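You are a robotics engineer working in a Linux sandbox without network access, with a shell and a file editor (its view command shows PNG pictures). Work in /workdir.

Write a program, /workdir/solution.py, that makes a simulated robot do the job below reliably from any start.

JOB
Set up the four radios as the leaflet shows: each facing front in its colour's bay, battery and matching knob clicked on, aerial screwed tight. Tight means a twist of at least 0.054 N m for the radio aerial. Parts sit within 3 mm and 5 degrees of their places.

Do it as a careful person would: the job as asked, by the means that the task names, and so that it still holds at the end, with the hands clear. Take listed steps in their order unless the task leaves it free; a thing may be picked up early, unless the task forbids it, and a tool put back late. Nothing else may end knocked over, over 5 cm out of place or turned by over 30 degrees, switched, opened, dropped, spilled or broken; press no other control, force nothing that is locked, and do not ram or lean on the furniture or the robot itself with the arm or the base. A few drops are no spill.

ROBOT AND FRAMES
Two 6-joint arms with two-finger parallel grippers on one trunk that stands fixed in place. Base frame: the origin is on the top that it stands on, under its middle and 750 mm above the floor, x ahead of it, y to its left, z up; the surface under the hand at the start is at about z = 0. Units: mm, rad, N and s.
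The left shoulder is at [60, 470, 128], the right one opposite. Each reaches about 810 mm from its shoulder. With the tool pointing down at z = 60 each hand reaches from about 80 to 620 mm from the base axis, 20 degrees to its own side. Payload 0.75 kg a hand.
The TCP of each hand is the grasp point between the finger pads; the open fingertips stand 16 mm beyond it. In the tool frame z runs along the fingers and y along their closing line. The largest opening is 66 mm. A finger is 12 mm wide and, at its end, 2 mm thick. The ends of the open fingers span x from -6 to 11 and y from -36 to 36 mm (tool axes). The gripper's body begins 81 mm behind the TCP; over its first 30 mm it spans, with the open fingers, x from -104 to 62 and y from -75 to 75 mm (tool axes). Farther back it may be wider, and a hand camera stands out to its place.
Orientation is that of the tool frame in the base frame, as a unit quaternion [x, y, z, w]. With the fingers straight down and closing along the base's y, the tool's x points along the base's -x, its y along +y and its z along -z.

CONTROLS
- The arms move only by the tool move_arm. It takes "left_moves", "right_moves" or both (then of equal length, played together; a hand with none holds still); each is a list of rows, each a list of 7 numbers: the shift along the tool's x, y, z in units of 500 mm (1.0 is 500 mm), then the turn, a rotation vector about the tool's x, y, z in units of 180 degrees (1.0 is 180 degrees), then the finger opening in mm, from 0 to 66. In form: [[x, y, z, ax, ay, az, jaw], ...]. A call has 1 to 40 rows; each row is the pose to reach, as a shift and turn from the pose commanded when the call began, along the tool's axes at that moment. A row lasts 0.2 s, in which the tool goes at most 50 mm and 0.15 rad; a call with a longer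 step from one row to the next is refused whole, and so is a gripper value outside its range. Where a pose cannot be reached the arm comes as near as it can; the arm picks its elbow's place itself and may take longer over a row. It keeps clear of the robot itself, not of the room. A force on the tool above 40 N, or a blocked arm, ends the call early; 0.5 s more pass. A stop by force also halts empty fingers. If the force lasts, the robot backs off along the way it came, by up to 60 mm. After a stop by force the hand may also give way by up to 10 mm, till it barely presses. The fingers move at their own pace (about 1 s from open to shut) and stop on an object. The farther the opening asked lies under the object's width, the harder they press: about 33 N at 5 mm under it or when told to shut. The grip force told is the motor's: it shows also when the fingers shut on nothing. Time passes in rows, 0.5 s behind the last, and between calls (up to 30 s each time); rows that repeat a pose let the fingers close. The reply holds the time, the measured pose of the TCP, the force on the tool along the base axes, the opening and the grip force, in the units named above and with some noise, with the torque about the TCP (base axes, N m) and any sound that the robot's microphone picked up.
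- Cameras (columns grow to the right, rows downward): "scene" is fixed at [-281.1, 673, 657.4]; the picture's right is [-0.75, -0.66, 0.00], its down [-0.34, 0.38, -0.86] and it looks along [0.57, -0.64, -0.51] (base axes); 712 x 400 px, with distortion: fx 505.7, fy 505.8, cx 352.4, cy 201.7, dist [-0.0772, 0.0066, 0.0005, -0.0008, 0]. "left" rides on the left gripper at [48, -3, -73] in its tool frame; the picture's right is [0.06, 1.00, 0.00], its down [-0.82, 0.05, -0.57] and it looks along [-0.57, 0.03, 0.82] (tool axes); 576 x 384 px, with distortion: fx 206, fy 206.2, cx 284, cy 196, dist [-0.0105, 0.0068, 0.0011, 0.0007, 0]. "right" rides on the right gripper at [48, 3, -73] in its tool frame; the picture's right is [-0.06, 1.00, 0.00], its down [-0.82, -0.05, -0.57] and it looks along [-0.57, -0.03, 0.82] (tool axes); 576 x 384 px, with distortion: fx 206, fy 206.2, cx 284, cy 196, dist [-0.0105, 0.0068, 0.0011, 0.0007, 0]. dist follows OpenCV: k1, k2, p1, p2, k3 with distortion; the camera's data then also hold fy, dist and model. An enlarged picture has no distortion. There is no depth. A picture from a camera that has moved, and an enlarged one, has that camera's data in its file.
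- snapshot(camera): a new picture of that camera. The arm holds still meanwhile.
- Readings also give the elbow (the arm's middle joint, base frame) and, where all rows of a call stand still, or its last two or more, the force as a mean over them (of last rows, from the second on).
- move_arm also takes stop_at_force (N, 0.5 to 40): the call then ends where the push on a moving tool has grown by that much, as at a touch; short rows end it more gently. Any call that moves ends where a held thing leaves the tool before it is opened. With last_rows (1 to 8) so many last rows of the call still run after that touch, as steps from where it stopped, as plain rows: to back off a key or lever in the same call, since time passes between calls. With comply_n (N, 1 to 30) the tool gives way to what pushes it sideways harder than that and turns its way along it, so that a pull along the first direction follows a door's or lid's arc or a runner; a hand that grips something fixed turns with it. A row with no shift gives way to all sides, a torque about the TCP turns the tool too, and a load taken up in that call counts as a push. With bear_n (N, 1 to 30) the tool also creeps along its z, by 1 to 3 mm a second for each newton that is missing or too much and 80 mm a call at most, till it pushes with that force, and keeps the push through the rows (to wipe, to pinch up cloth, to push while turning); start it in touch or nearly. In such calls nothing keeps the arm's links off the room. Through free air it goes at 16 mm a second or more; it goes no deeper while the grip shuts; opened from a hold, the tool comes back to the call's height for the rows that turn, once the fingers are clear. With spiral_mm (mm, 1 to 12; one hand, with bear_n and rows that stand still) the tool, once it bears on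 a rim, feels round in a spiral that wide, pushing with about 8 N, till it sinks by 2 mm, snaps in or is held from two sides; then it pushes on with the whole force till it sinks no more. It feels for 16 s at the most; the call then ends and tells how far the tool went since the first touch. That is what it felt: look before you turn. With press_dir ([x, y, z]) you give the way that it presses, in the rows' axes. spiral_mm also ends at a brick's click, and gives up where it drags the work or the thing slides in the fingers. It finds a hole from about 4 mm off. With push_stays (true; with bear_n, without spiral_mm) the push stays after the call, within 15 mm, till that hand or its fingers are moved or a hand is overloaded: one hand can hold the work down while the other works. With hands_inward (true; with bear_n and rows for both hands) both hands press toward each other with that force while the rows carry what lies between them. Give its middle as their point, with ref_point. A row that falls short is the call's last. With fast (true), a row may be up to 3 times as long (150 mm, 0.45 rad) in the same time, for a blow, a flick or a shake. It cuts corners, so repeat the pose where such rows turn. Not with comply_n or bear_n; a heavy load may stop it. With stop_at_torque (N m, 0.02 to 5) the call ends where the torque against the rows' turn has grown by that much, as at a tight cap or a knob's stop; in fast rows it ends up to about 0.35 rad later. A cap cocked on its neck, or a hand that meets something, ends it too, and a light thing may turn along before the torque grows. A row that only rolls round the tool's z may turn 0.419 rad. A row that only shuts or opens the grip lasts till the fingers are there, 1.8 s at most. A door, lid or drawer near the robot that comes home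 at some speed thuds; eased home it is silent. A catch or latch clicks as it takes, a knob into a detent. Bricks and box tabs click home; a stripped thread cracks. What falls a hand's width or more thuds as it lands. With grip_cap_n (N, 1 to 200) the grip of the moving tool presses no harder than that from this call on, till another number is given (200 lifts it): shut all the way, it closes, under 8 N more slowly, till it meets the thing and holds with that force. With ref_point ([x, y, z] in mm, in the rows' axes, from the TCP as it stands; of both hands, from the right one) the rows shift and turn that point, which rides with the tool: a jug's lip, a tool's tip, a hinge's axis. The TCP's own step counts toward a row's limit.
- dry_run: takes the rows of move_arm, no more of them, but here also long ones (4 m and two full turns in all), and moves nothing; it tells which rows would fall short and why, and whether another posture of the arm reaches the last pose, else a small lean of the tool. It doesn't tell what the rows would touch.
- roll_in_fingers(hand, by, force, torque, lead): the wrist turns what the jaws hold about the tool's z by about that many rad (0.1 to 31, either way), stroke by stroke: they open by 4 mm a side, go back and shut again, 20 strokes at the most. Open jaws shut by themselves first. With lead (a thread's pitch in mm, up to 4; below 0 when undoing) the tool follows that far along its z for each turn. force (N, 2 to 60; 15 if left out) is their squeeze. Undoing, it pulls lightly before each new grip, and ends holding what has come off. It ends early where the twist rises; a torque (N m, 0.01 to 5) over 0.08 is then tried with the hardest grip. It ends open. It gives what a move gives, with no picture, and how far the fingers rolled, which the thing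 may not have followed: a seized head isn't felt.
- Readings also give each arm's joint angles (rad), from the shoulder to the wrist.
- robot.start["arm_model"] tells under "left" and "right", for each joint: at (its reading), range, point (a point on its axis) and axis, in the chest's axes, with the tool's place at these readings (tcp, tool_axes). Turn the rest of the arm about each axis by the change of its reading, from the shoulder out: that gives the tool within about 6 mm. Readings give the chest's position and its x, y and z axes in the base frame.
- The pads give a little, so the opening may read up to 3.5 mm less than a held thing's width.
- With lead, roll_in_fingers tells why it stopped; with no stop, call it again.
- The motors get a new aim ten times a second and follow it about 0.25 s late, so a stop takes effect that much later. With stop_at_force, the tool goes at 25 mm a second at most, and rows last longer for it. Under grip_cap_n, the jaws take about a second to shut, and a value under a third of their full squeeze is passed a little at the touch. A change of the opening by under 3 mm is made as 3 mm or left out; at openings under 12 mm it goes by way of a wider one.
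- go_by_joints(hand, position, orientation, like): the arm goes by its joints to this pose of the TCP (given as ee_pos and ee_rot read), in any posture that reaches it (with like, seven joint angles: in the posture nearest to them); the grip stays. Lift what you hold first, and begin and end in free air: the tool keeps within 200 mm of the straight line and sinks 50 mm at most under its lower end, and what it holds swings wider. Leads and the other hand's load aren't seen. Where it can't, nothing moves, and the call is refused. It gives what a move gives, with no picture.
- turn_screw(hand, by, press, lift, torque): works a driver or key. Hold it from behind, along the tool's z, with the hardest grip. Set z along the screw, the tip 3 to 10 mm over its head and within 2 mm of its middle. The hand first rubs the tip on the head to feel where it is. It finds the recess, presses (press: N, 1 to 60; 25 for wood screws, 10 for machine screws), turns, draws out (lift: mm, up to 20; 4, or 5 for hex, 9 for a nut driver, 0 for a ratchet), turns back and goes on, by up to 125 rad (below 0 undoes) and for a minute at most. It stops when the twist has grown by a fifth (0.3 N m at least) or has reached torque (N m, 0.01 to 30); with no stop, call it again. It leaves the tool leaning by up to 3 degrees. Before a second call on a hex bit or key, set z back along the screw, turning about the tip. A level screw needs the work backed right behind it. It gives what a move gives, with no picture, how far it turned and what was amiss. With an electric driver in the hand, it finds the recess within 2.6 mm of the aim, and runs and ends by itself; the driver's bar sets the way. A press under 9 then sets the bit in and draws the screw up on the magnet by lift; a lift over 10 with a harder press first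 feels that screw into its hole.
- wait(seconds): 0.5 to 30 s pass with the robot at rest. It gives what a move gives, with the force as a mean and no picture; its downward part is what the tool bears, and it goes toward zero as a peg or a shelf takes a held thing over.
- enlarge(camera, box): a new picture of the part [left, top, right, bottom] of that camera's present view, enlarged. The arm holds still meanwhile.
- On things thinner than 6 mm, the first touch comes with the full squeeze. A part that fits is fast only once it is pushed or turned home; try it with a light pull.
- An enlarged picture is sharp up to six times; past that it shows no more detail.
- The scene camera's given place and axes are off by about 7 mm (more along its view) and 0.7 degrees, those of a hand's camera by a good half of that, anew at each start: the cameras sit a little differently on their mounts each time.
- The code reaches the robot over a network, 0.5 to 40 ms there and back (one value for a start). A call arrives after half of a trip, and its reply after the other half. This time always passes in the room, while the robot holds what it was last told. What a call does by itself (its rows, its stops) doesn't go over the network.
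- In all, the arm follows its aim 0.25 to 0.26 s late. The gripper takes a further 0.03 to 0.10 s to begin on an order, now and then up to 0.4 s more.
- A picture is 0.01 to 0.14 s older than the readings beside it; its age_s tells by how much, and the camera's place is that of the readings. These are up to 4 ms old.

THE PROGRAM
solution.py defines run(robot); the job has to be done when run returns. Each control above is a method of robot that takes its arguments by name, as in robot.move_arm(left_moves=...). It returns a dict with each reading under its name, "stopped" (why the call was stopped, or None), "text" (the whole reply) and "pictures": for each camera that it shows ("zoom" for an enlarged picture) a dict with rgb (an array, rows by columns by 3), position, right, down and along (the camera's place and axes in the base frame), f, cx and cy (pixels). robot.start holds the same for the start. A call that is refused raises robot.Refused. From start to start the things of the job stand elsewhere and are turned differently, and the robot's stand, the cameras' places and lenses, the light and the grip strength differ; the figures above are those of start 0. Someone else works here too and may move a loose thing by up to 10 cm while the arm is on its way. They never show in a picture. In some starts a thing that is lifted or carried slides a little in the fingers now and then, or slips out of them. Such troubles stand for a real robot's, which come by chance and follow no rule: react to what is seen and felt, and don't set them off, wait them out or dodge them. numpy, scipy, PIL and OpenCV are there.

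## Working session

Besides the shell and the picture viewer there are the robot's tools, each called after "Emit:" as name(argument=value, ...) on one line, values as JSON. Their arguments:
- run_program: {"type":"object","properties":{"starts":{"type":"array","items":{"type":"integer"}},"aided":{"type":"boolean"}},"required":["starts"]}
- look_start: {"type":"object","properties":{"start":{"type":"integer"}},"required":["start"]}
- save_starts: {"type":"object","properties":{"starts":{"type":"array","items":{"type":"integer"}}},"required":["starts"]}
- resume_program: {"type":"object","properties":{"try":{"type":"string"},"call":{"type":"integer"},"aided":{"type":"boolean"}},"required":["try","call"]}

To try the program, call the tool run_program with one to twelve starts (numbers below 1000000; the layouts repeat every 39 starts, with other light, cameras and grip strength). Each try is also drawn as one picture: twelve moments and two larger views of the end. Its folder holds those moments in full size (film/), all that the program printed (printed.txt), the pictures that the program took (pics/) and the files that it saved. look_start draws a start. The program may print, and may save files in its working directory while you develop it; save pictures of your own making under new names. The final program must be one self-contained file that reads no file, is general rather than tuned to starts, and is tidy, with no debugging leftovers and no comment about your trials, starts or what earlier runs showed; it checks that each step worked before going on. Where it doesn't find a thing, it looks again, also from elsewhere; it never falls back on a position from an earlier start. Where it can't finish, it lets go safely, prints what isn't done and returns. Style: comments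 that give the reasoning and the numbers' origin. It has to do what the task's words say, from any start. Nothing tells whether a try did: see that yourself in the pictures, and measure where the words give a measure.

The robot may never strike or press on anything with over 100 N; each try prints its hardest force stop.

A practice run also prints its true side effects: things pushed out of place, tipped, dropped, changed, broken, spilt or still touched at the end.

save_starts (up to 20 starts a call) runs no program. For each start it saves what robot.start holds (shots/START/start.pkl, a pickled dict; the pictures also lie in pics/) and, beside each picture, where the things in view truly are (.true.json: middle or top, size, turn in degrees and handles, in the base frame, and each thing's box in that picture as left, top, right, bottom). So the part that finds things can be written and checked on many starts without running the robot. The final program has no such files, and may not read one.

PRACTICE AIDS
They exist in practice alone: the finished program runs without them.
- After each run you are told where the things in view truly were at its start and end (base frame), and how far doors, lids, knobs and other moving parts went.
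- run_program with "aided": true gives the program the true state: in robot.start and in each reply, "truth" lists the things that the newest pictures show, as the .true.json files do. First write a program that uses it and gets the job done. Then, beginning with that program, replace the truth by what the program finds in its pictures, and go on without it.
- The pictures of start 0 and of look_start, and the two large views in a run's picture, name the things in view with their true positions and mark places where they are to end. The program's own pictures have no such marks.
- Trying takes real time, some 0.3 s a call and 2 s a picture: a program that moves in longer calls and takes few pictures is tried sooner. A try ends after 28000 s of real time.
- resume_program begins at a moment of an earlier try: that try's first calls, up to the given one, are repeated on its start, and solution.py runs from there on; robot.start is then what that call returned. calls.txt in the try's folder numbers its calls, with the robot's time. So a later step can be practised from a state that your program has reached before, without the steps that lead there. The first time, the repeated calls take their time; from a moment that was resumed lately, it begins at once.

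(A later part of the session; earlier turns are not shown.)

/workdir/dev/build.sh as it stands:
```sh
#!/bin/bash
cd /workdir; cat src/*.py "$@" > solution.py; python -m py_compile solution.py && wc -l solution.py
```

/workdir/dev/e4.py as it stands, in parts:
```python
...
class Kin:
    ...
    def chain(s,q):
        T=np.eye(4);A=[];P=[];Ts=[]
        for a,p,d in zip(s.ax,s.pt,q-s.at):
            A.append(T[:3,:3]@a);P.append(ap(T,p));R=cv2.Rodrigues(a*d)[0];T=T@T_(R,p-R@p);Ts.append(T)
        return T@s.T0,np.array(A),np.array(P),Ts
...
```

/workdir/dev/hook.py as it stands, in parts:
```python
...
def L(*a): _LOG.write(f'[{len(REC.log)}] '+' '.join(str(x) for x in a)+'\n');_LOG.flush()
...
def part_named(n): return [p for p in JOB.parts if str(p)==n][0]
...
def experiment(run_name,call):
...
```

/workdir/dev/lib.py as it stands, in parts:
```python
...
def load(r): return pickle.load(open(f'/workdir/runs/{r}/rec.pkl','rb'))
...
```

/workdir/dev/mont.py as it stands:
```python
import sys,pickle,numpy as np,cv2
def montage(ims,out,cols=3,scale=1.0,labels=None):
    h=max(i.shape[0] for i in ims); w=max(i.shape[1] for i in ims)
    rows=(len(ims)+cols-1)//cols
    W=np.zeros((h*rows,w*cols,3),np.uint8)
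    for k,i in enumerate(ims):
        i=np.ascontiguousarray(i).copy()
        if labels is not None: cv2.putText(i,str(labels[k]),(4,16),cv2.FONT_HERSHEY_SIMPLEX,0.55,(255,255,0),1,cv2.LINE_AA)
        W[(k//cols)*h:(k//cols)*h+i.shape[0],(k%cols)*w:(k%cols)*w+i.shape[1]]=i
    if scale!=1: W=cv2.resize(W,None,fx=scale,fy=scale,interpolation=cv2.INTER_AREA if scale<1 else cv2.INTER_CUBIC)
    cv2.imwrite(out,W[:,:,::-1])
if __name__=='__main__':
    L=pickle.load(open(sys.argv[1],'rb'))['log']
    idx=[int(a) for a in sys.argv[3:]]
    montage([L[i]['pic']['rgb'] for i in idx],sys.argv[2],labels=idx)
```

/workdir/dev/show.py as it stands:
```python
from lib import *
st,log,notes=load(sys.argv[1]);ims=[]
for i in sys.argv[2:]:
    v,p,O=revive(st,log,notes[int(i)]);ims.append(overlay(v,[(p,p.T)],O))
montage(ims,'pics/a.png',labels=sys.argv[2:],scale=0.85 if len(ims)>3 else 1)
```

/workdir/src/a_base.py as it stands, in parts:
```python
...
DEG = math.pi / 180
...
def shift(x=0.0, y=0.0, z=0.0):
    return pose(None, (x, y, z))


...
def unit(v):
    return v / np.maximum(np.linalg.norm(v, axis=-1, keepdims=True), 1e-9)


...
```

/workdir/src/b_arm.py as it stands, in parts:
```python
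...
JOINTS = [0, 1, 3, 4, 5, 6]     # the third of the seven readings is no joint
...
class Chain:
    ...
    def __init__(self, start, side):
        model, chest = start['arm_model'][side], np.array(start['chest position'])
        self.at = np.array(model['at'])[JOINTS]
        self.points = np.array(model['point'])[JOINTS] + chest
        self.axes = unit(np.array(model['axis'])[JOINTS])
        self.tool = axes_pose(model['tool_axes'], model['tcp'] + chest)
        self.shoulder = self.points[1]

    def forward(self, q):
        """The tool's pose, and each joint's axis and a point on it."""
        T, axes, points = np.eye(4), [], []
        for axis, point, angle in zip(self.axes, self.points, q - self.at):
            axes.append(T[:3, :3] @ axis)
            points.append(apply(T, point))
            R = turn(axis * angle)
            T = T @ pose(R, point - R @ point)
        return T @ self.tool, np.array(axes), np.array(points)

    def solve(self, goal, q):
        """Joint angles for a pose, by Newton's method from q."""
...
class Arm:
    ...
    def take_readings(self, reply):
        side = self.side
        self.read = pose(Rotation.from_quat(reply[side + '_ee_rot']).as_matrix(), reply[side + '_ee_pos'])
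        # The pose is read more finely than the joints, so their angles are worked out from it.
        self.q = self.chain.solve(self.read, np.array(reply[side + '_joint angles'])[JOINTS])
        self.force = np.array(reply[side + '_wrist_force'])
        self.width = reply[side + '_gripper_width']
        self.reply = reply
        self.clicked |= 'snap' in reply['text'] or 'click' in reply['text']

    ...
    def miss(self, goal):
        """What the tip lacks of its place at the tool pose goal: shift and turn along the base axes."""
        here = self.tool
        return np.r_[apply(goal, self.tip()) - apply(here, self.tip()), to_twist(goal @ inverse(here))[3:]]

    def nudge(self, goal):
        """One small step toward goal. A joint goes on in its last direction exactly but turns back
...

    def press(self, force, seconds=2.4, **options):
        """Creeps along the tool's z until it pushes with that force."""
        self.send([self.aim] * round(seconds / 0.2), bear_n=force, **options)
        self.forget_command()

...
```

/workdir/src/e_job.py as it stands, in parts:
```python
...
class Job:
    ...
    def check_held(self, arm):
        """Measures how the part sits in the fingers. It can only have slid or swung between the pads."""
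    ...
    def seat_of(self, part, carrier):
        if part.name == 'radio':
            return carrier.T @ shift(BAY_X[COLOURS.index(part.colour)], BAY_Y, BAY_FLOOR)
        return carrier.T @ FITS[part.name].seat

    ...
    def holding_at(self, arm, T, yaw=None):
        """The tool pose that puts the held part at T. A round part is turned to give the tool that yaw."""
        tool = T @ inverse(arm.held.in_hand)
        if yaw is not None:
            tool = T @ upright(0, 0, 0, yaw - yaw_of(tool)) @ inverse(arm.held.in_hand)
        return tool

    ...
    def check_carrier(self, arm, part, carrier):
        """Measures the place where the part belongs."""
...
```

```bash
cd /workdir; echo == 7;  grep -E '^\[(1[89][0-9]|2[0-6][0-9])\]' runs/023_start7/log.txt | cut -c1-200; echo == 5; tail -32 runs/023_start5/log.txt | head -8| cut -c1-400; grep survey runs/023_start5/log.txt | cut -c1-1200
```

```text
== 7
[181]     glide [ 0.5  0.3 -0.2] [-0.   0.2 -0.1] [-0.2 -0.1  2. ]
[184]     sight 37 blue radio held sup 0.51 n 204 d [ 0.2 -1.5 -2.7 -1.2  0.1  0.8]
[184]     sight 38 blue radio held sup 0.53 n 204 d [ 0.4 -1.1 -4.5 -0.9 -0.3  1.5]
[184]     sight 39 blue radio held sup 0.42 n 160 d [ 3.4 -0.5 -5.2 -0.5 -6.2 -0. ]
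[184]     sight 40 blue radio held sup 0.40 n 207 d [-1.5 -1.4 -5.3 -1.1  3.4  0.1]
[184]     sight 41 blue radio held sup 0.53 n 115 d [  9.2   0.7  -6.3   0.4 -10.8  -0.7]
[184]     sight 42 blue radio held sup 0.44 n 173 d [-12.4  -0.4  -6.   -0.4   9.5   1.6]
[184]     sight 43 blue radio held sup 0.48 n 111 d [ 19.6  -0.   -1.   -0.4 -15.7   0.5]
[184]     sight 44 blue radio held sup 0.35 n 168 d [-18.9  -0.2  -5.4  -0.1  14.8   1.6]
[184]     sight 45 blue radio held sup 0.40 n 99 d [ 27.2   0.6  -1.3   1.1 -23.4  -3.4]
[184]     sight 46 blue radio held sup 0.31 n 156 d [-29.1  -0.1  -0.5  -0.2  23.    1. ]
[184]   picked left blue radio w 20.9 [ 2.1  8.3 89. ]
[188]     sight 47 blue radio held sup 0.48 n 197 d [ 1.1  0.9  0.8  0.4 -1.6  3. ]
[188]     sight 48 blue radio held sup 0.51 n 205 d [-1.2  0.9 -5.   0.8  0.5  1.1]
[188]     sight 49 blue radio held sup 0.56 n 160 d [ 3.   1.4 -4.2  0.9 -7.3  1. ]
[188]     sight 50 blue radio held sup 0.39 n 206 d [-4.2  0.3 -2.7  0.3  3.1  0.7]
[188]     sight 51 blue radio held sup 0.59 n 116 d [ 5.9  2.4 -7.1  1.4 -9.3 -1.9]
[188]     sight 52 blue radio held sup 0.50 n 148 d [-19.7   2.5  -7.4   1.5   9.8  -0.8]
[188]     sight 53 blue radio held sup 0.44 n 121 d [ 20.2  -4.3  -3.7  -2.4 -15.5  -0.6]
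[188]     sight 54 blue radio held sup 0.40 n 172 d [-16.    1.   -3.1   0.8  13.4   0.8]
[188]     sight 55 blue radio held sup 0.57 n 173 d [ 26.7  -4.8   1.2  -2.9 -23.5  -0.6]
[188]     sight 56 blue radio held sup 0.46 n 149 d [-32.3   1.2   0.6   0.7  22.4  -0.9]
[189]     sight 57 charger  sup 1.00 n 97 d [-0.2  0.9  0.2 -0.  -0.1 -0.1]
[190]     sight 58 charger  sup 0.97 n 98 d [-0.1  1.1  0.3 -0.1 -0.1 -0. ]
[190]    rel [ 6.5  1.  34.   1.4 -9. ]
[191]     glide [ 0.8 -1.7 -0.7] [-2.8 -1.2  0.4] [ 1.6 -3.4 -0.5]
[192]     sight 59 blue radio held sup 0.57 n 116 d [ 1.7  1.1  0.3  0.5 -0.6 -0.7]
[193]     sight 60 charger  sup 1.00 n 99 d [-0.4 -0.1  0.2 -0.  -0.  -0. ]
[194]     sight 61 charger  sup 0.98 n 93 d [-0.  -0.1  0.2 -0.  -0.   0. ]
[194]    rel [ 3.5  1.8 31.8  1.5 -3.5]
[197]     glide [  0.7   2.5 -12.4] [1.3 0.1 0.4] [-1.6 -1.4  5.3]
[198]   !! move_arm ['the left tool went since the first touch: [0.0, 0.2, -1.6]']
[198]      press 6 {'spiral_mm': 2} tip [244.3 111.9  39.8] F [-4.9  9.6  9. ] w 20.7 t 286.7
[199]      press 6 {} tip [244.4 110.4  40.4] F [-2.9  4.3  6.3] w 20.7 t 289.6
[200]     sight 62 blue radio held sup 0.55 n 115 d [ 0.9  3.4  0.8  2.  -0.6  0.3]
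[200]     sight 63 blue radio held sup 0.58 n 116 d [ 0.1 -0.6 -8.4  0.5 -0.3 -0.1]
[200]     sight 64 blue radio held sup 0.58 n 112 d [ 14.    0.2 -10.7   0.7  -4.9  -0.7]
[200]     sight 65 blue radio held sup 0.58 n 205 d [-2.7 -2.6 -5.6 -1.3  4.2 -0.2]
[200]     sight 66 blue radio held sup 0.61 n 101 d [ 21.2   0.3 -10.5   0.8  -9.3  -1.5]
[200]     sight 67 blue radio held sup 0.39 n 168 d [-13.9  -1.2  -6.6  -0.6   9.4  -1.6]
[200]     sight 68 blue radio held sup 0.43 n 98 d [ 31.3  -0.   -8.2   0.9 -15.7  -2.6]
[200]     sight 69 blue radio held sup 0.52 n 157 d [-18.6  -0.   -3.    0.6  15.7   0.2]
[200]     sight 70 blue radio held sup 0.36 n 107 d [ 44.5   1.5  -2.2   1.  -25.3   0.7]
[200]     sight 71 blue radio held sup 0.38 n 132 d [-33.   -0.5  11.3  -0.1  23.3  -0. ]
[201]     sight 72 charger  sup 1.00 n 96 d [-0.5 -0.4  0.2 -0.   0.  -0. ]
[202]     sight 73 charger  sup 1.00 n 83 d [-0.4 -0.2  0.3 -0.  -0.  -0. ]
[202]    rel [-3.5  3.7 28.7  1.3  1.4]
[204]     glide [3.2 2.3 1.6] [-0.3 -0.9  0.2] [-3.2  2.   3.1]
[205]     sight 74 blue radio held sup 0.51 n 115 d [ 0.   0.2  0.   0.2 -0.  -0.1]
[205]     sight 75 blue radio held sup 0.53 n 111 d [ 0.6 -0.8  1.5 -0.7 -0.8 -0.6]
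[205]     sight 76 blue radio held sup 0.44 n 99 d [ 5.9 -0.8  1.8 -0.7 -4.4 -1. ]
[205]     sight 77 blue radio held sup 0.48 n 157 d [-4.9 -0.4  0.1 -0.4  4.7 -1.3]
[205]     sight 78 blue radio held sup 0.52 n 101 d [ 20.7  -2.7 -11.3  -0.5  -9.2  -0.5]
[205]     sight 79 blue radio held sup 0.55 n 155 d [-13.8  -1.    3.3  -0.5   9.1  -0. ]
[205]     sight 80 blue radio held sup 0.36 n 99 d [ 30.2  -2.1  -9.5  -0.7 -15.4  -0. ]
[205]     sight 81 blue radio held sup 0.50 n 145 d [-22.1  -0.3   4.3  -0.1  15.6  -0.8]
[205]     sight 82 blue radio held sup 0.38 n 106 d [ 43.5  -0.8  -3.2  -0.2 -24.8   1.5]
[205]     sight 83 blue radio held sup 0.47 n 129 d [-34.6   0.2  10.4   0.1  23.5  -1.1]
[206]     sight 84 charger  sup 1.00 n 96 d [-0.2 -0.  -0.1 -0.   0.  -0. ]
[207]     sight 85 charger  sup 1.00 n 85 d [-0.1  0.1 -0.1  0.   0.  -0. ]
[207]    rel [-1.7  3.6 29.6  1.  -0.4]
[210]     glide [ -2.3   2.1 -11.3] [0.1 0.6 0.2] [-6.6  6.2 25.5]
[211]   !! move_arm ['the left tool went since the first touch: [-0.9, 1.5, -1.5]']
[211]      press 6 {'spiral_mm': 2} tip [244.8 117.   38.9] F [-2.6  0.3 -1.4] w 21.2 t 310.8
[212]      press 6 {} tip [245.3 116.4  39. ] F [-5.7  4.2 12.8] w 21.2 t 313.8
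[213]     sight 86 blue radio held sup 0.62 n 116 d [-1.6 -2.7  2.1 -1.1  0.4  0.4]
[214]     sight 87 charger  sup 1.00 n 94 d [-0.1 -0.  -0.1  0.   0.  -0.1]
[215]     sight 88 charger  sup 0.97 n 86 d [ 0.1  0.1 -0.1  0.   0.  -0.1]
[215]    rel [-0.2 -4.1 28.9 -1.5 -1.2]
[217]     glide [-2.2 -1.2 -1.5] [-1.4  0.2 -0.3] [-0.3  0.  -1.5]
[218]     sight 89 blue radio held sup 0.66 n 116 d [ 0.3 -1.8 -0.5 -0.7 -0.2  0.5]
[219]     sight 90 charger  sup 0.98 n 98 d [-0.4 -0.2  0.1  0.  -0.  -0.1]
[220]     sight 91 charger  sup 0.99 n 90 d [-0.3 -0.1  0.1  0.  -0.  -0. ]
[220]    rel [ 1.6 -3.9 31.8 -1.1 -1.5]
[222]     glide [ -1.9   1.1 -11.6] [-0.1  0.2 -0.1] [0.2 0.2 6.1]
[223]   !! move_arm ['the left tool went since the first touch: [0.2, -1.2, -1.9]']
[223]      press 6 {'spiral_mm': 3} tip [246.2 110.6  39.5] F [-1.1 -1.4  8.2] w 20.9 t 334.0
[224]      press 6 {} tip [245.8 110.9  39.4] F [-0.3 -1.6  5.9] w 20.9 t 336.9
[225]     sight 92 blue radio held sup 0.56 n 117 d [-3.6 -2.1 -0.4 -1.4  2.8 -0.4]
[226]     sight 93 charger  sup 1.00 n 93 d [-0.1 -0.4 -0.1 -0.   0.   0.1]
[227]     sight 94 charger  sup 1.00 n 82 d [ 0.1 -0.1 -0.1 -0.   0.   0. ]
[227]    rel [-7.5 -3.3 26.9 -1.2  3.8]
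[229]     glide [-2.3 -0.2 -2.6] [ 0.9  1.  -0.3] [-0.5  3.5 -0.7]
[230]     sight 95 blue radio held sup 0.58 n 118 d [-0.3  3.3  1.   1.6 -0.2  1.2]
[231]     sight 96 charger  sup 1.00 n 97 d [-0.  -0.5  0.1 -0.  -0.  -0.1]
[232]     sight 97 charger  sup 1.00 n 92 d [ 0.1 -0.3  0.2 -0.  -0.  -0. ]
[232]    rel [-0.4  1.4 34.2  0.8  0.8]
[237]     glide [ -0.1   2.3 -10.2] [ 0.   0.2 -0.1] [-6.   7.  23.1]
[238]   !! move_arm ['the left tool went since the first touch: [-0.1, -1.6, -1.0]']
[238]      press 6 {'spiral_mm': 3} tip [243.6 112.6  38.5] F [-1.2 -1.1  3.4] w 20.7 t 359.2
[239]      press 6 {} tip [243.5 112.6  38.5] F [-0.4 -1.8  8.3] w 20.7 t 362.1
[240]     sight 98 blue radio held sup 0.56 n 118 d [-1.3  2.8  2.   1.7  0.6  0.6]
[241]     sight 99 charger  sup 1.00 n 92 d [-0.2  0.2 -0.1  0.   0.  -0.1]
[242]     sight 100 charger  sup 0.99 n 87 d [ 0.   0.3 -0.1  0.   0.  -0. ]
[242]    rel [-3.4  4.  28.1  1.8 -0.2]
[244]     glide [ 3.6  0.3 -3.1] [-1.3 -1.5 -0.5] [-2.4  0.2 -4.2]
[245]     sight 101 blue radio held sup 0.56 n 118 d [ 0.  -1.5 -0.4 -0.9  0.1 -0.4]
[246]     sight 102 charger  sup 1.00 n 93 d [-0.3 -0.1  0.  -0.  -0.   0. ]
[247]     sight 103 charger  sup 0.99 n 95 d [-0.2 -0.1  0.1 -0.  -0.   0. ]
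[247]    rel [ 0.4  2.3 33.6  0.5 -1.4]
[249]     glide [ -3.9   3.1 -18.6] [0.5 1.2 0.1] [ 0.9 -2.8  7.4]
[250]   !! move_arm ['the left tool went since the first touch: [6.8, 5.8, -2.4]']
[250]      press 6 {'spiral_mm': 4} tip [253.9 115.6  45.7] F [-3.3  3.2  6.7] w 20.7 t 378.5
[251]      press 6 {} tip [254.3 115.   45.8] F [-2.8  1.   6.2] w 20.7 t 381.4
[252]     sight 104 blue radio held sup 0.53 n 117 d [ 3.3 -2.2  1.2 -1.4 -1.6 -0. ]
[252]     sight 105 blue radio held sup 0.92 n 203 d [ 6.2 -2.8 -8.6 -1.   1.2  0.2]
[252]     sight 106 blue radio held sup 0.61 n 116 d [ 8.  -2.3 -9.4 -0.7 -4.4 -0.4]
[252]     sight 107 blue radio held sup 0.77 n 204 d [ 1.3 -2.6 -9.3 -0.9  4.4  0.3]
[252]     sight 108 blue radio held sup 0.60 n 112 d [21.8 -2.2 -9.5 -0.7 -8.7 -1.2]
[252]     sight 109 blue radio held sup 0.47 n 207 d [-7.9 -0.9 -5.2 -0.2  9.8 -0.7]
[252]     sight 110 blue radio held sup 0.58 n 99 d [ 31.9  -0.3  -8.    0.3 -15.3   1.2]
[252]     sight 111 blue radio held sup 0.53 n 156 d [-17.4  -1.9  -2.7  -0.9  14.9  -1.1]
[252]     sight 112 blue radio held sup 0.45 n 97 d [ 43.7   0.2  -1.1   0.2 -24.5   2.7]
[252]     sight 113 blue radio held sup 0.54 n 125 d [-37.6  -1.5   4.3  -1.1  24.6  -2.4]
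[253]     sight 114 charger  sup 1.00 n 85 d [-0.2 -0.1 -0.1 -0.   0.  -0.1]
[254]     sight 115 charger  sup 0.99 n 80 d [-0.1  0.1 -0.1 -0.   0.  -0. ]
[254]    rel [  5.3 -12.5  24.7  -1.2   2.7]
[256]     glide [ 0.2 -2.4  3.4] [0.1 0.2 0. ] [-1.9  3.6 -2.4]
[257]     sight 116 blue radio held sup 0.96 n 203 d [-1.  -0.2  0.  -0.1  0.7  0.2]
[258]     sight 117 charger  sup 1.00 n 99 d [ 0.2 -0.2 -0.1 -0.   0.  -0. ]
[259]     sight 118 charger  sup 0.98 n 89 d [ 0.3 -0.  -0.2 -0.   0.  -0. ]
[259]    rel [ 1.1 -0.2 27.7 -0.3  0.8]
[262]     glide [-0.1  0.  -5.6] [-0.2 -0.1  0. ] [-3.5  5.4  2.8]
[263]   !! move_arm ['the left tool went since the first touch: [0.1, -0.9, -20.5]', 'stopped in row 3 (left hand): it sank and bears again, or is held from two sides; the commanded pose is now the me
[263]      press 6 {'spiral_mm': 4} tip [245.  113.8  14.1] F [0.4 0.1 5.2] w 20.7 t 391.6
[264]     sight 119 blue radio held sup 0.94 n 174 d [ 2.9 -0.5  0.1 -0.3 -1.8 -0. ]
[265]     sight 120 charger  sup 1.00 n 84 d [-0.1  0.   0.1  0.  -0.  -0. ]
[266]     sight 121 charger  sup 1.00 n 78 d [ 0.   0.1  0.2  0.  -0.   0. ]
[266]    rel [ 1.8 -1.1  1.8 -0.4 -2. ]
== 5
[184]     sight 34 charger  sup 1.00 n 94 d [ 0.1  0.2  0.1  0.  -0.   0. ]
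[184]    rel [ 1.   0.3 31.6  0.2 -0.5]
[189]     glide [-0.  -0.3 -0.2] [-0.2 -0.3 -0. ] [ 0.4 -1.2 -0.3]
[190]      press 6 {} tip [313.5  27.5  12.3] F [-1.4  1.  -0.6] w 20.8 t 256.1
[191]     sight 35 yellow radio held sup 0.90 n 175 d [-0.4 -0.1  0.1 -0.1  0.5 -0.1]
[192]     sight 36 charger  sup 0.99 n 91 d [-0.2  0.1  0.1  0.   0.   0. ]
[193]     sight 37 charger  sup 1.00 n 85 d [-0.3 -0.  -0.1  0.   0.   0. ]
[193]    rel [-0.3  0.6  0.4 -0.2  0.6]
[29] survey right [-0.   0.9 -0.4 -3.  -1.6  0.3] [-0.1 -0.1  1.3] [-0.2 -0.4 -0. ] [-3.7  0.1  7.4] [('charger', array([283.8,  -2.6]), -115), ('red radio', array([ 360.6, -388. ]), 55), ('green radio', array([ 363. , -256.9]), -129), ('green knob', array([ 231.1, -405.1]), 0), ('blue knob', array([ 233.1, -284.4]), 0), ('aerial', array([ 234., -228.]), -1), ('aerial', array([ 231.9, -348.6]), 0), ('battery', array([ 307.7, -257.4]), -91), ('battery', array([ 305.7, -377.2]), -91), ('board', array([ 303.8, -319.8]), -91)]
[57] survey left [ 1.7 -0.9 -0.2 -3.1  1.5  2.9] [24.3 -3.2 -0.4] [ 0.4  0.6 -0.1] [-0.3 -2.5 -4.1] [('charger', array([283.8,  -2.6]), -115), ('red radio', array([ 360.6, -388. ]), 55), ('green radio', array([ 363. , -256.9]), -129), ('green knob', array([ 231.1, -405.1]), 0), ('blue knob', array([ 233.1, -284.4]), 0), ('aerial', array([ 234., -228.]), -1), ('aerial', array([ 231.9, -348.6]), 0), ('battery', array([ 307.7, -257.4]), -91), ('battery', array([ 305.7, -377.2]), -91), ('board', array([ 303.8, -319.8]), -91), ('yellow radio', array([373.5, 363.4]), 129), ('blue radio', array([398.3, 264.5]), -37), ('red knob', array([254.2, 365.9]), 0), ('yellow knob', array([240.3, 219.8]), 0), ('aerial', array([242.5, 396. ]), 0), ('aerial', array([240.9, 275.9]), 1), ('battery', array([315.7, 366.9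]), -91), ('battery', array([314.8, 246.5]), -89), ('board', array([310.9, 306.6]), -91)]
```

```bash
cd /workdir; cat dev/lib.py; python dev/show.py 023_start7 37 38 105 153 156 164; python - <<'E'
import pickle,numpy as np
st,log,notes=pickle.load(open('runs/023_start7/rec.pkl','rb'))
for i in list(range(179,192))+list(range(360,371)):
    n,k,r=log[i]
    print(i+1,n,r.get('left_ee_pos'),r.get('left_gripper_width'),[(t['name'][:10],t['centre'],t['yaw'],t.get('tilt')) for t in r.get('truth',[]) if (t['name'].startswith('blue crew') if i<300 else 'battery' in t['name'] and t['centre'][1]>-30)])
E
```

```text
import pickle,sys,glob,os
sys.path.insert(0,'/workdir/dev')
from mont import montage
for _f in sorted(glob.glob('/workdir/src/*.py')): exec(compile(open(_f).read(),_f,'exec'))
np.set_printoptions(suppress=True,linewidth=220,precision=2)
def load(r): return pickle.load(open(f'/workdir/runs/{r}/rec.pkl','rb'))
class FakeRobot:
    def __init__(s,st): s.start=st
def draw(view,pts,col=(255,0,255),im=None,k=1):
    if im is None: im=cv2.resize(np.clip(view.image*150,0,255).astype(np.uint8),None,fx=k,fy=k,interpolation=cv2.INTER_CUBIC)
    for u,v in pts:
        if -5<u<view.size[0]+5 and -5<v<view.size[1]+5: cv2.circle(im,(int(round(((u+.5)*k-.5)*16)),int(round(((v+.5)*k-.5)*16))),9,col,-1,cv2.LINE_AA,4)
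    return im
def overlay(view,items,others=(),k=1):
    im=draw(view,[],k=k)
    for part,T in items:
        P=view.outline(part,T,others)[0];draw(view,view.pixels(apply(T,P)),im=im,k=k)
    return im
def truth_of(st,log):
    th={}
    for r in [st]+[l[2] for l in log]:
        for t in r.get('truth') or []: th.setdefault((t['name'],round(t['centre'][0]/20),round(t['centre'][1]/20)),t)
    return list(th.values())
SH=dict(radio=RADIO,battery=BATTERY,knob=KNOB,aerial=AERIAL,charger=CHARGER,board=BOARD)
def revive(st,log,n):
    arm=Arm(FakeRobot(st),n['side']);arm.cal=n['cal'];arm.white=n['white'];arm.q=n['q'];arm.width=n['width']
    v=View(arm,list(log[n['idx']][2]['pictures'].values())[0]);p=Part(n['name'],SH[n['name']],n['colour'],n['T']);p.buried=n['buried']
    O=[]
    for a,c,T,h in n['others']: o=Part(a,SH[a],c,T);o.in_hand=h;O.append(o)
    return v,p,O
180 move_arm [359.0, 249.0, 99.6] 35.9 [('blue crew ', [367.0, 252.0, 63.0], -90.0, 0)]
181 move_arm [358.7, 248.8, 96.8] 35.9 [('blue crew ', [367.0, 252.0, 63.0], -90.0, 0)]
182 move_arm [358.5, 249.0, 94.9] 20.7 [('blue crew ', [368.0, 252.0, 63.0], -90.0, 1)]
183 move_arm [358.7, 248.7, 115.7] 20.9 [('blue crew ', [368.0, 251.0, 63.0], -90.0, 1)]
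184 enlarge None None [('blue crew ', [368.0, 251.0, 63.0], -90.0, 1)]
185 move_arm [357.8, 248.8, 227.2] 20.7 [('blue crew ', [367.0, 252.0, 175.0], -90.0, 1)]
186 move_arm [241.0, 118.5, 231.3] 20.7 [('blue crew ', [232.0, 113.0, 180.0], 97.0, 1)]
187 move_arm [240.7, 120.1, 140.2] 20.7 [('blue crew ', [232.0, 114.0, 88.0], 97.0, 1)]
188 enlarge None None [('blue crew ', [232.0, 114.0, 88.0], 97.0, 1)]
189 snapshot None None [('blue crew ', [232.0, 114.0, 88.0], 97.0, 1)]
190 enlarge None None [('blue crew ', [232.0, 114.0, 88.0], 97.0, 1)]
191 move_arm [239.4, 125.8, 137.6] 20.7 [('blue crew ', [231.0, 115.0, 86.0], 98.0, 4)]
192 enlarge None None [('blue crew ', [231.0, 115.0, 86.0], 98.0, 4)]
361 move_arm [299.1, 370.4, 99.6] 62.7 [('radio batt', [297.0, 372.0, 55.0], -90.0, 0), ('radio batt', [297.0, 252.0, 55.0], -90.0, 0)]
362 move_arm [299.0, 371.7, 96.4] 62.7 [('radio batt', [297.0, 372.0, 55.0], -90.0, 0), ('radio batt', [297.0, 252.0, 55.0], -90.0, 0)]
363 move_arm [299.2, 371.8, 95.6] 51.2 [('radio batt', [297.0, 372.0, 55.0], -90.0, 0), ('radio batt', [297.0, 252.0, 55.0], -90.0, 0)]
364 move_arm [298.6, 372.5, 117.9] 51.2 [('radio batt', [297.0, 373.0, 61.0], -90.0, 1), ('radio batt', [297.0, 252.0, 55.0], -90.0, 0)]
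365 enlarge None None [('radio batt', [297.0, 373.0, 61.0], -90.0, 1), ('radio batt', [297.0, 252.0, 55.0], -90.0, 0)]
366 move_arm [298.3, 372.7, 232.4] 51.2 [('radio batt', [297.0, 373.0, 175.0], -90.0, 1), ('radio batt', [297.0, 252.0, 55.0], -90.0, 0)]
367 move_arm [223.1, 34.4, 231.9] 51.2 [('radio batt', [225.0, 35.0, 176.0], -83.0, 4), ('radio batt', [297.0, 252.0, 55.0], -90.0, 0)]
368 move_arm [222.4, 33.7, 209.6] 51.2 [('radio batt', [224.0, 34.0, 154.0], -83.0, 4), ('radio batt', [297.0, 252.0, 55.0], -90.0, 0)]
369 enlarge None None [('radio batt', [224.0, 34.0, 154.0], -83.0, 4), ('radio batt', [297.0, 252.0, 55.0], -90.0, 0)]
370 enlarge None None [('radio batt', [224.0, 34.0, 153.0], -83.0, 4), ('radio batt', [297.0, 252.0, 55.0], -90.0, 0)]
371 move_arm [226.0, 35.0, 176.7] 51.2 [('radio batt', [226.0, 34.0, 121.0], -83.0, 2), ('radio batt', [297.0, 252.0, 55.0], -90.0, 0)]
```

View /workdir/pics/a.png

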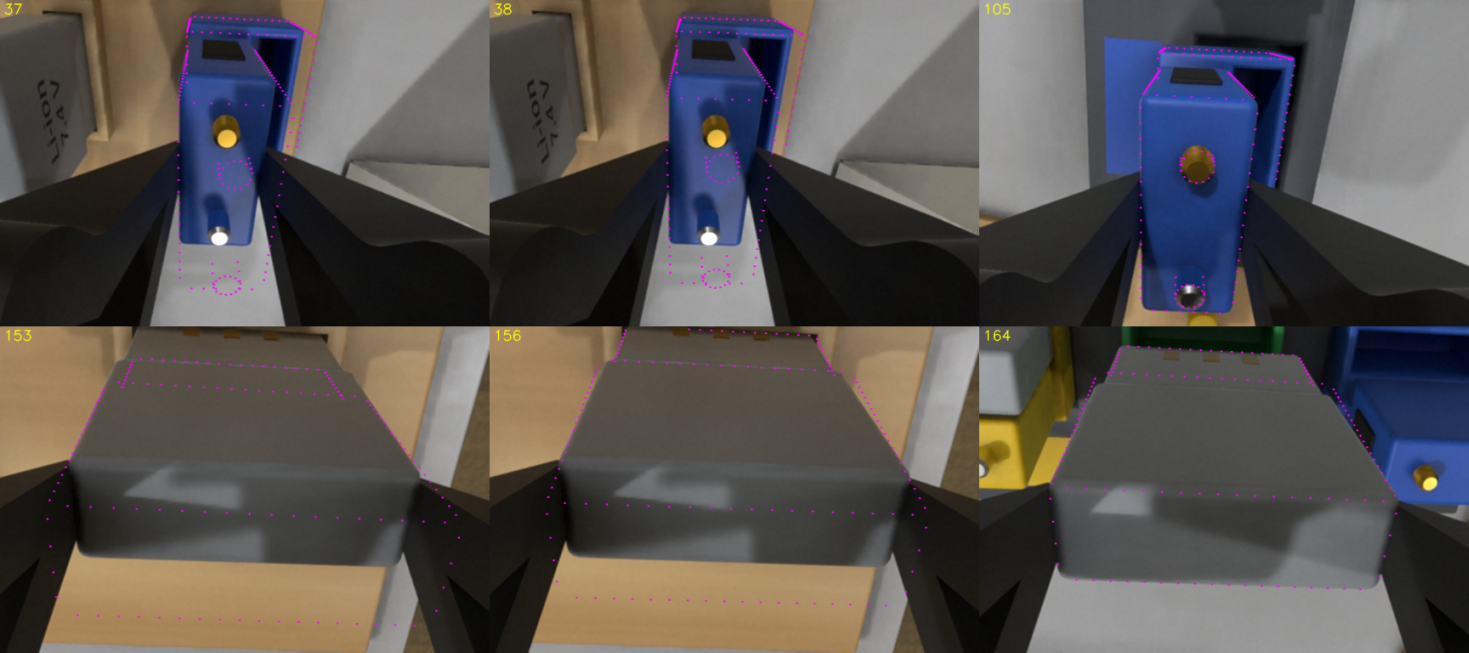

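```bash
cd /workdir; for s in 0 2 7; do echo == $s; awk '/install battery/{f=1} /install (red|green|blue|yellow) knob/{f=0} f' runs/023_start$s/log.txt | grep -E 'install|rel|press|snap|glide' | cut -c1-130 | grep -B2 -A4 -E 'press 16' | grep -v -E 'glide|^--'; done
```

```text
== 0
[304]    rel [ 0.6  0.4 14.7  0.9  0. ]
[305]   !! move_arm ['heard: snap']
[305]      press 16 {} tip [288.5 -84.3  18.3] F [-2.6 -4.8 19.1] w 51.1 t 399.6
[308] install battery blue radio
[327]    rel [ -0.7   5.5 100.7   0.   -0.5]
[330]    rel [-1.3  4.7 58.7 -0.2 -0. ]
[345]    rel [ 0.2  0.4 15.4 -0.1  0.1]
[346]   !! move_arm ['heard: snap']
[346]      press 16 {} tip [ 280.3 -161.3   18.9] F [-1.  -3.1 20.6] w 51.1 t 444.9
[349] install battery red radio
[369]    rel [  2.2   5.9 100.3  -0.3   0.3]
[372]    rel [ 1.2  4.3 55.2 -0.4 -0.2]
[383]      press 6 {} tip [306.   69.7  34.3] F [-0.2 -1.5  7.2] w 51.1 t 488.8
[385]    rel [ 1.8  2.9 15.1  2.9 -1.5]
[386]      press 16 {} tip [310.2  68.2  31.3] F [-2.2  1.8 16.4] w 51.1 t 491.9
[387]   !! move_arm ['heard: snap']
[387]      press 20 {} tip [312.3  66.8  19.1] F [-2.4  3.1 18.3] w 51.1 t 494.8
[390] install battery yellow radio
[426]      press 6 {'spiral_mm': 2} tip [296.5  -7.4  32.9] F [0.1 1.1 1.8] w 51.1 t 531.8
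[428]    rel [ 1.2  2.5 14.1  2.9 -0.7]
[429]      press 16 {} tip [300.1  -9.   30.7] F [-1.4  2.8 15.8] w 51.1 t 534.9
[430]   !! move_arm ['heard: snap']
[430]      press 20 {} tip [302.9 -10.8  18. ] F [-1.9  4.5 21.2] w 51.1 t 537.9
== 2
[271]      press 6 {'spiral_mm': 2} tip [287.3   8.   32.3] F [-1.7 -2.   0.3] w 51.2 t 349.6
[273]    rel [-0.  -1.2 14.5 -0.6 -1. ]
[274]      press 16 {} tip [288.1  11.3  30.7] F [ 0.6  1.5 16.1] w 51.2 t 352.7
[275]      press 20 {} tip [288.9  14.1  30.2] F [-0.9  0.6 20.9] w 51.2 t 355.6
[276]      press 24 {} tip [289.4  16.5  29.7] F [-1.   0.6 24.7] w 51.2 t 358.6
[292]   !! move_arm ['heard: snap']
[328]      press 6 {'spiral_mm': 2} tip [364.3  -7.3  33.7] F [-0.2  0.6  0.8] w 51.2 t 421.6
[330]    rel [ 0.7  0.3 15.4 -1.1  1.4]
[331]      press 16 {} tip [364.8  -4.4  32.5] F [ 0.8  1.5 16.9] w 51.2 t 424.7
[332]      press 20 {} tip [365.5  -2.2  31.8] F [ 0.6  1.3 20.8] w 51.2 t 427.6
[333]      press 24 {} tip [366.6   0.9  30.8] F [-0.6  1.1 24.1] w 51.2 t 430.6
    self.install(part, carrier)
  File "solution.py", line 1484, in _install
== 7
[306]    rel [ 0.1  0.3 14.9  0.8 -0.6]
[307]   !! move_arm ['heard: snap']
[307]      press 16 {} tip [ 262.6 -117.2   18.2] F [-0.6 -1.6 19.7] w 51.2 t 444.6
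[310] install battery yellow radio
[329]    rel [ 0.7  7.8 86.9  0.8  0.5]
[332]    rel [-1.6  2.8 57.  -0.2  0.2]
[346]    rel [ 0.3 -0.2 14.2  0.2 -0.5]
[347]   !! move_arm ['heard: snap']
[347]      press 16 {} tip [253.  -38.9  17.8] F [ 0.6 -1.1 17.8] w 51.2 t 493.4
[350] install battery green radio
[370]    rel [ 0.6  5.8 89.7 -1.2 -0.7]
[373]    rel [-1.   4.2 56.7 -0.1  0.3]
```

```bash
cd /workdir; python - <<'E'
p='src/b_arm.py';s=open(p).read()
s=s.replace('''        self.at = np.array(model['at'])[JOINTS]
''','''        # The left arm is the right one's mirror image; its joints are counted the other way to treat both alike.
        self.sense = np.array([-1, 1, 1, -1, 1, -1]) if side == 'left' else np.ones(6)
        self.at = self.angles(model['at'])
''')
s=s.replace("self.axes = unit(np.array(model['axis'])[JOINTS])","self.axes = unit(np.array(model['axis'])[JOINTS]) * self.sense[:, None]")
s=s.replace('''    def forward(self, q):''','''    def angles(self, readings):
        return np.array(readings)[JOINTS] * self.sense

    def forward(self, q):''')
s=s.replace("self.chain.solve(self.read, np.array(reply[side + '_joint angles'])[JOINTS])","self.chain.solve(self.read, self.chain.angles(reply[side + '_joint angles']))")
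s=s.replace('''    def press(self, force, seconds''','''    def push(self, goal, force):
        """Pushes straight toward goal, 2 mm at a time, until something clicks or bears force N.
        The soft joints would let the hand veer outward under that load, so it is steered back at each step."""
        for _ in range(16):
            if self.clicked or self.force[2] > force:
                break
            self.nudge(shift(z=max(-4.0, -self.miss(goal)[2] - 2)) @ goal)

    def press(self, force, seconds''')
open(p,'w').write(s)
E
cat > dev/x10.py <<'E'
@experiment('023_start2',273)
def _(job,arm):
    part=arm.held;carrier=part_named('green radio')
    def tr(r): return [(t['centre'],t['yaw'],t.get('tilt')) for t in r.get('truth',[]) if ('battery' in t['name'] and abs(t['centre'][1])<100) or t['name'].startswith('green crew')]
    arm.take_readings(job.robot.wait(seconds=0.5))
    goal=job.holding_at(arm,job.seat_of(part,carrier))
    for k in range(16):
        arm.nudge(shift(z=max(-4.0,-arm.miss(goal)[2]-2))@goal)
        L('STEP',k,arm.miss(goal)[:3],arm.miss(goal)[3:]/DEG,arm.force,tr(arm.reply))
        job.check_held(arm);job.check_carrier(arm,part,carrier)
        if arm.clicked or arm.force[2]>26: break
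E
dev/build.sh dev/hook.py dev/x10.py
```

```text
1524 solution.py
```

Emit:
resume_program(try="023_start2", call=273, aided=true)

```text
start 2: the program ran to its end; ended at 360 s after 31 calls; force stops 0; side effects: crew radios battery3 is still touched; picture: runs/024_start2/film.png
truly, at the start (base frame, mm): radio charger middle [246.0, -14.0, 17.0], turned -11.0 degrees; red crew radio middle [367.0, -422.0, 63.0], turned -90.0 degrees; yellow crew radio middle [343.0, 304.0, 63.0], turned 0.0 degrees; green crew radio middle [350.0, -299.0, 63.0], turned 12.0 degrees; blue crew radio middle [329.0, 194.0, 63.0], turned -94.0 degrees; radio battery middle [297.0, -422.0, 55.0], turned -90.0 degrees; red channel knob middle [192.0, 296.0, 18.0], turned -94.0 degrees; radio aerial middle [223.0, -394.0, 40.0], turned -90.0 degrees; radio battery middle [267.0, 319.0, 55.0], turned -94.0 degrees; yellow channel knob middle [184.0, 176.0, 18.0], turned -94.0 degrees; radio aerial middle [196.0, 352.0, 40.0], turned -94.0 degrees; radio battery middle [297.0, -302.0, 55.0], turned -90.0 degrees; green channel knob middle [241.0, -458.0, 18.0], turned 115.0 degrees; radio battery middle [259.0, 199.0, 55.0], turned -94.0 degrees; blue channel knob middle [227.0, -344.0, 18.0], turned 37.0 degrees; radio aerial middle [188.0, 232.0, 40.0], turned -94.0 degrees
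truly, at the end (base frame, mm): radio charger middle [246.0, -14.0, 17.0], turned -11.0 degrees; red crew radio middle [133.0, 22.0, 66.0], turned -11.0 degrees; yellow crew radio middle [209.0, 6.0, 66.0], turned -11.0 degrees; green crew radio middle [287.0, -8.0, 66.0], turned -11.0 degrees; blue crew radio middle [364.0, -22.0, 66.0], turned -11.0 degrees; radio battery middle [297.0, -422.0, 55.0], turned -90.0 degrees; red channel knob middle [192.0, 296.0, 18.0], turned -94.0 degrees; radio aerial middle [223.0, -394.0, 40.0], turned -90.0 degrees; radio battery middle [267.0, 319.0, 55.0], turned -94.0 degrees; yellow channel knob middle [184.0, 176.0, 18.0], turned -94.0 degrees; radio aerial middle [196.0, 352.0, 40.0], turned -94.0 degrees; radio battery middle [290.0, 4.0, 65.0], turned -11.0 degrees; green channel knob middle [241.0, -458.0, 18.0], turned 115.0 degrees; radio battery middle [259.0, 199.0, 55.0], turned -94.0 degrees; blue channel knob middle [227.0, -344.0, 18.0], turned 37.0 degrees; radio aerial middle [188.0, 232.0, 40.0], turned -94.0 degrees
```

```bash
cd /workdir; cut -c1-200 runs/024_start2/log.txt | grep -v sight
```

```text
[275] STEP 0 [  0.1   1.4 -14.3] [0.6 0.3 0.3] [-0.3  0.1  7.6] [([287.0, -7.0, 66.0], -11.0, 0), ([289.0, 4.0, 78.0], -11.0, 0)]
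[277]    rel [-0.  -1.5 13.9 -0.6 -0.4]
[278] STEP 1 [ -0.2  -0.4 -13.9] [0.1 0.4 0.4] [ 0.1  0.8 12.7] [([287.0, -7.0, 65.0], -11.0, 0), ([289.0, 5.0, 78.0], -11.0, 1)]
[280]    rel [-0.1 -0.5 13.7 -0.7 -0.4]
[281] STEP 2 [ -0.4  -1.4 -13.3] [-0.4 -0.1  0.2] [-0.7 -2.9  7.8] [([287.0, -7.0, 66.0], -11.0, 0), ([290.0, 5.0, 77.0], -11.0, 1)]
[283]    rel [ 0.1 -0.6 13.3 -1.1  0.2]
[284] STEP 3 [ -0.5  -1.3 -13.2] [-0.4 -0.1  0.2] [ 1.7  1.7 15.2] [([287.0, -7.0, 65.0], -11.0, 0), ([290.0, 5.0, 77.0], -11.0, 1)]
[286]    rel [ 0.1 -1.1 13.3 -1.5  0.3]
[287] STEP 4 [ -0.4  -1.3 -12.8] [-0.5 -0.2  0.2] [ 0.   1.2 13.4] [([287.0, -7.0, 65.0], -11.0, 0), ([290.0, 5.0, 76.0], -11.0, 1)]
[289]    rel [ 0.1 -1.3 12.9 -1.5  0.3]
[290] STEP 5 [-0.3 -1.2 -9.7] [-0.6 -0.1 -0.1] [ 1.6  3.8 10.2] [([287.0, -7.0, 66.0], -11.0, 0), ([290.0, 5.0, 73.0], -11.0, 1)]
[292]    rel [-0.  -1.7  9.6 -1.6  0.2]
[293] STEP 6 [-0.1 -0.5 -8.3] [-0.4 -0.3 -0.1] [2.7 5.5 8.8] [([287.0, -7.0, 66.0], -11.0, 0), ([290.0, 4.0, 72.0], -11.0, 1)]
[295]    rel [-0.1 -2.1  8.3 -1.6  0.4]
[296] STEP 7 [ 0.3 -0.  -6. ] [-0.3 -0.3 -0.1] [1.2 3.7 8.3] [([287.0, -7.0, 66.0], -11.0, 0), ([290.0, 4.0, 70.0], -11.0, 1)]
[298]    rel [-0.6 -2.6  6.1 -1.7  0.4]
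[299] STEP 8 [ 0.3 -0.  -5.7] [-0.3 -0.3 -0.1] [0.7 3.1 7.7] [([287.0, -7.0, 66.0], -11.0, 0), ([290.0, 4.0, 70.0], -11.0, 1)]
[301]    rel [-0.5 -2.4  5.9 -1.7  0.3]
[302]   !! move_arm ['heard: snap']
[302] STEP 9 [ 0.3  0.6 -1.4] [ 0.2 -0.7 -0.1] [-2.1 -1.7  5.8] [([287.0, -8.0, 66.0], -11.0, 0), ([290.0, 4.0, 65.0], -11.0, 1)]
[304]    rel [-0.4 -2.8  1.7 -2.   0.7]
```

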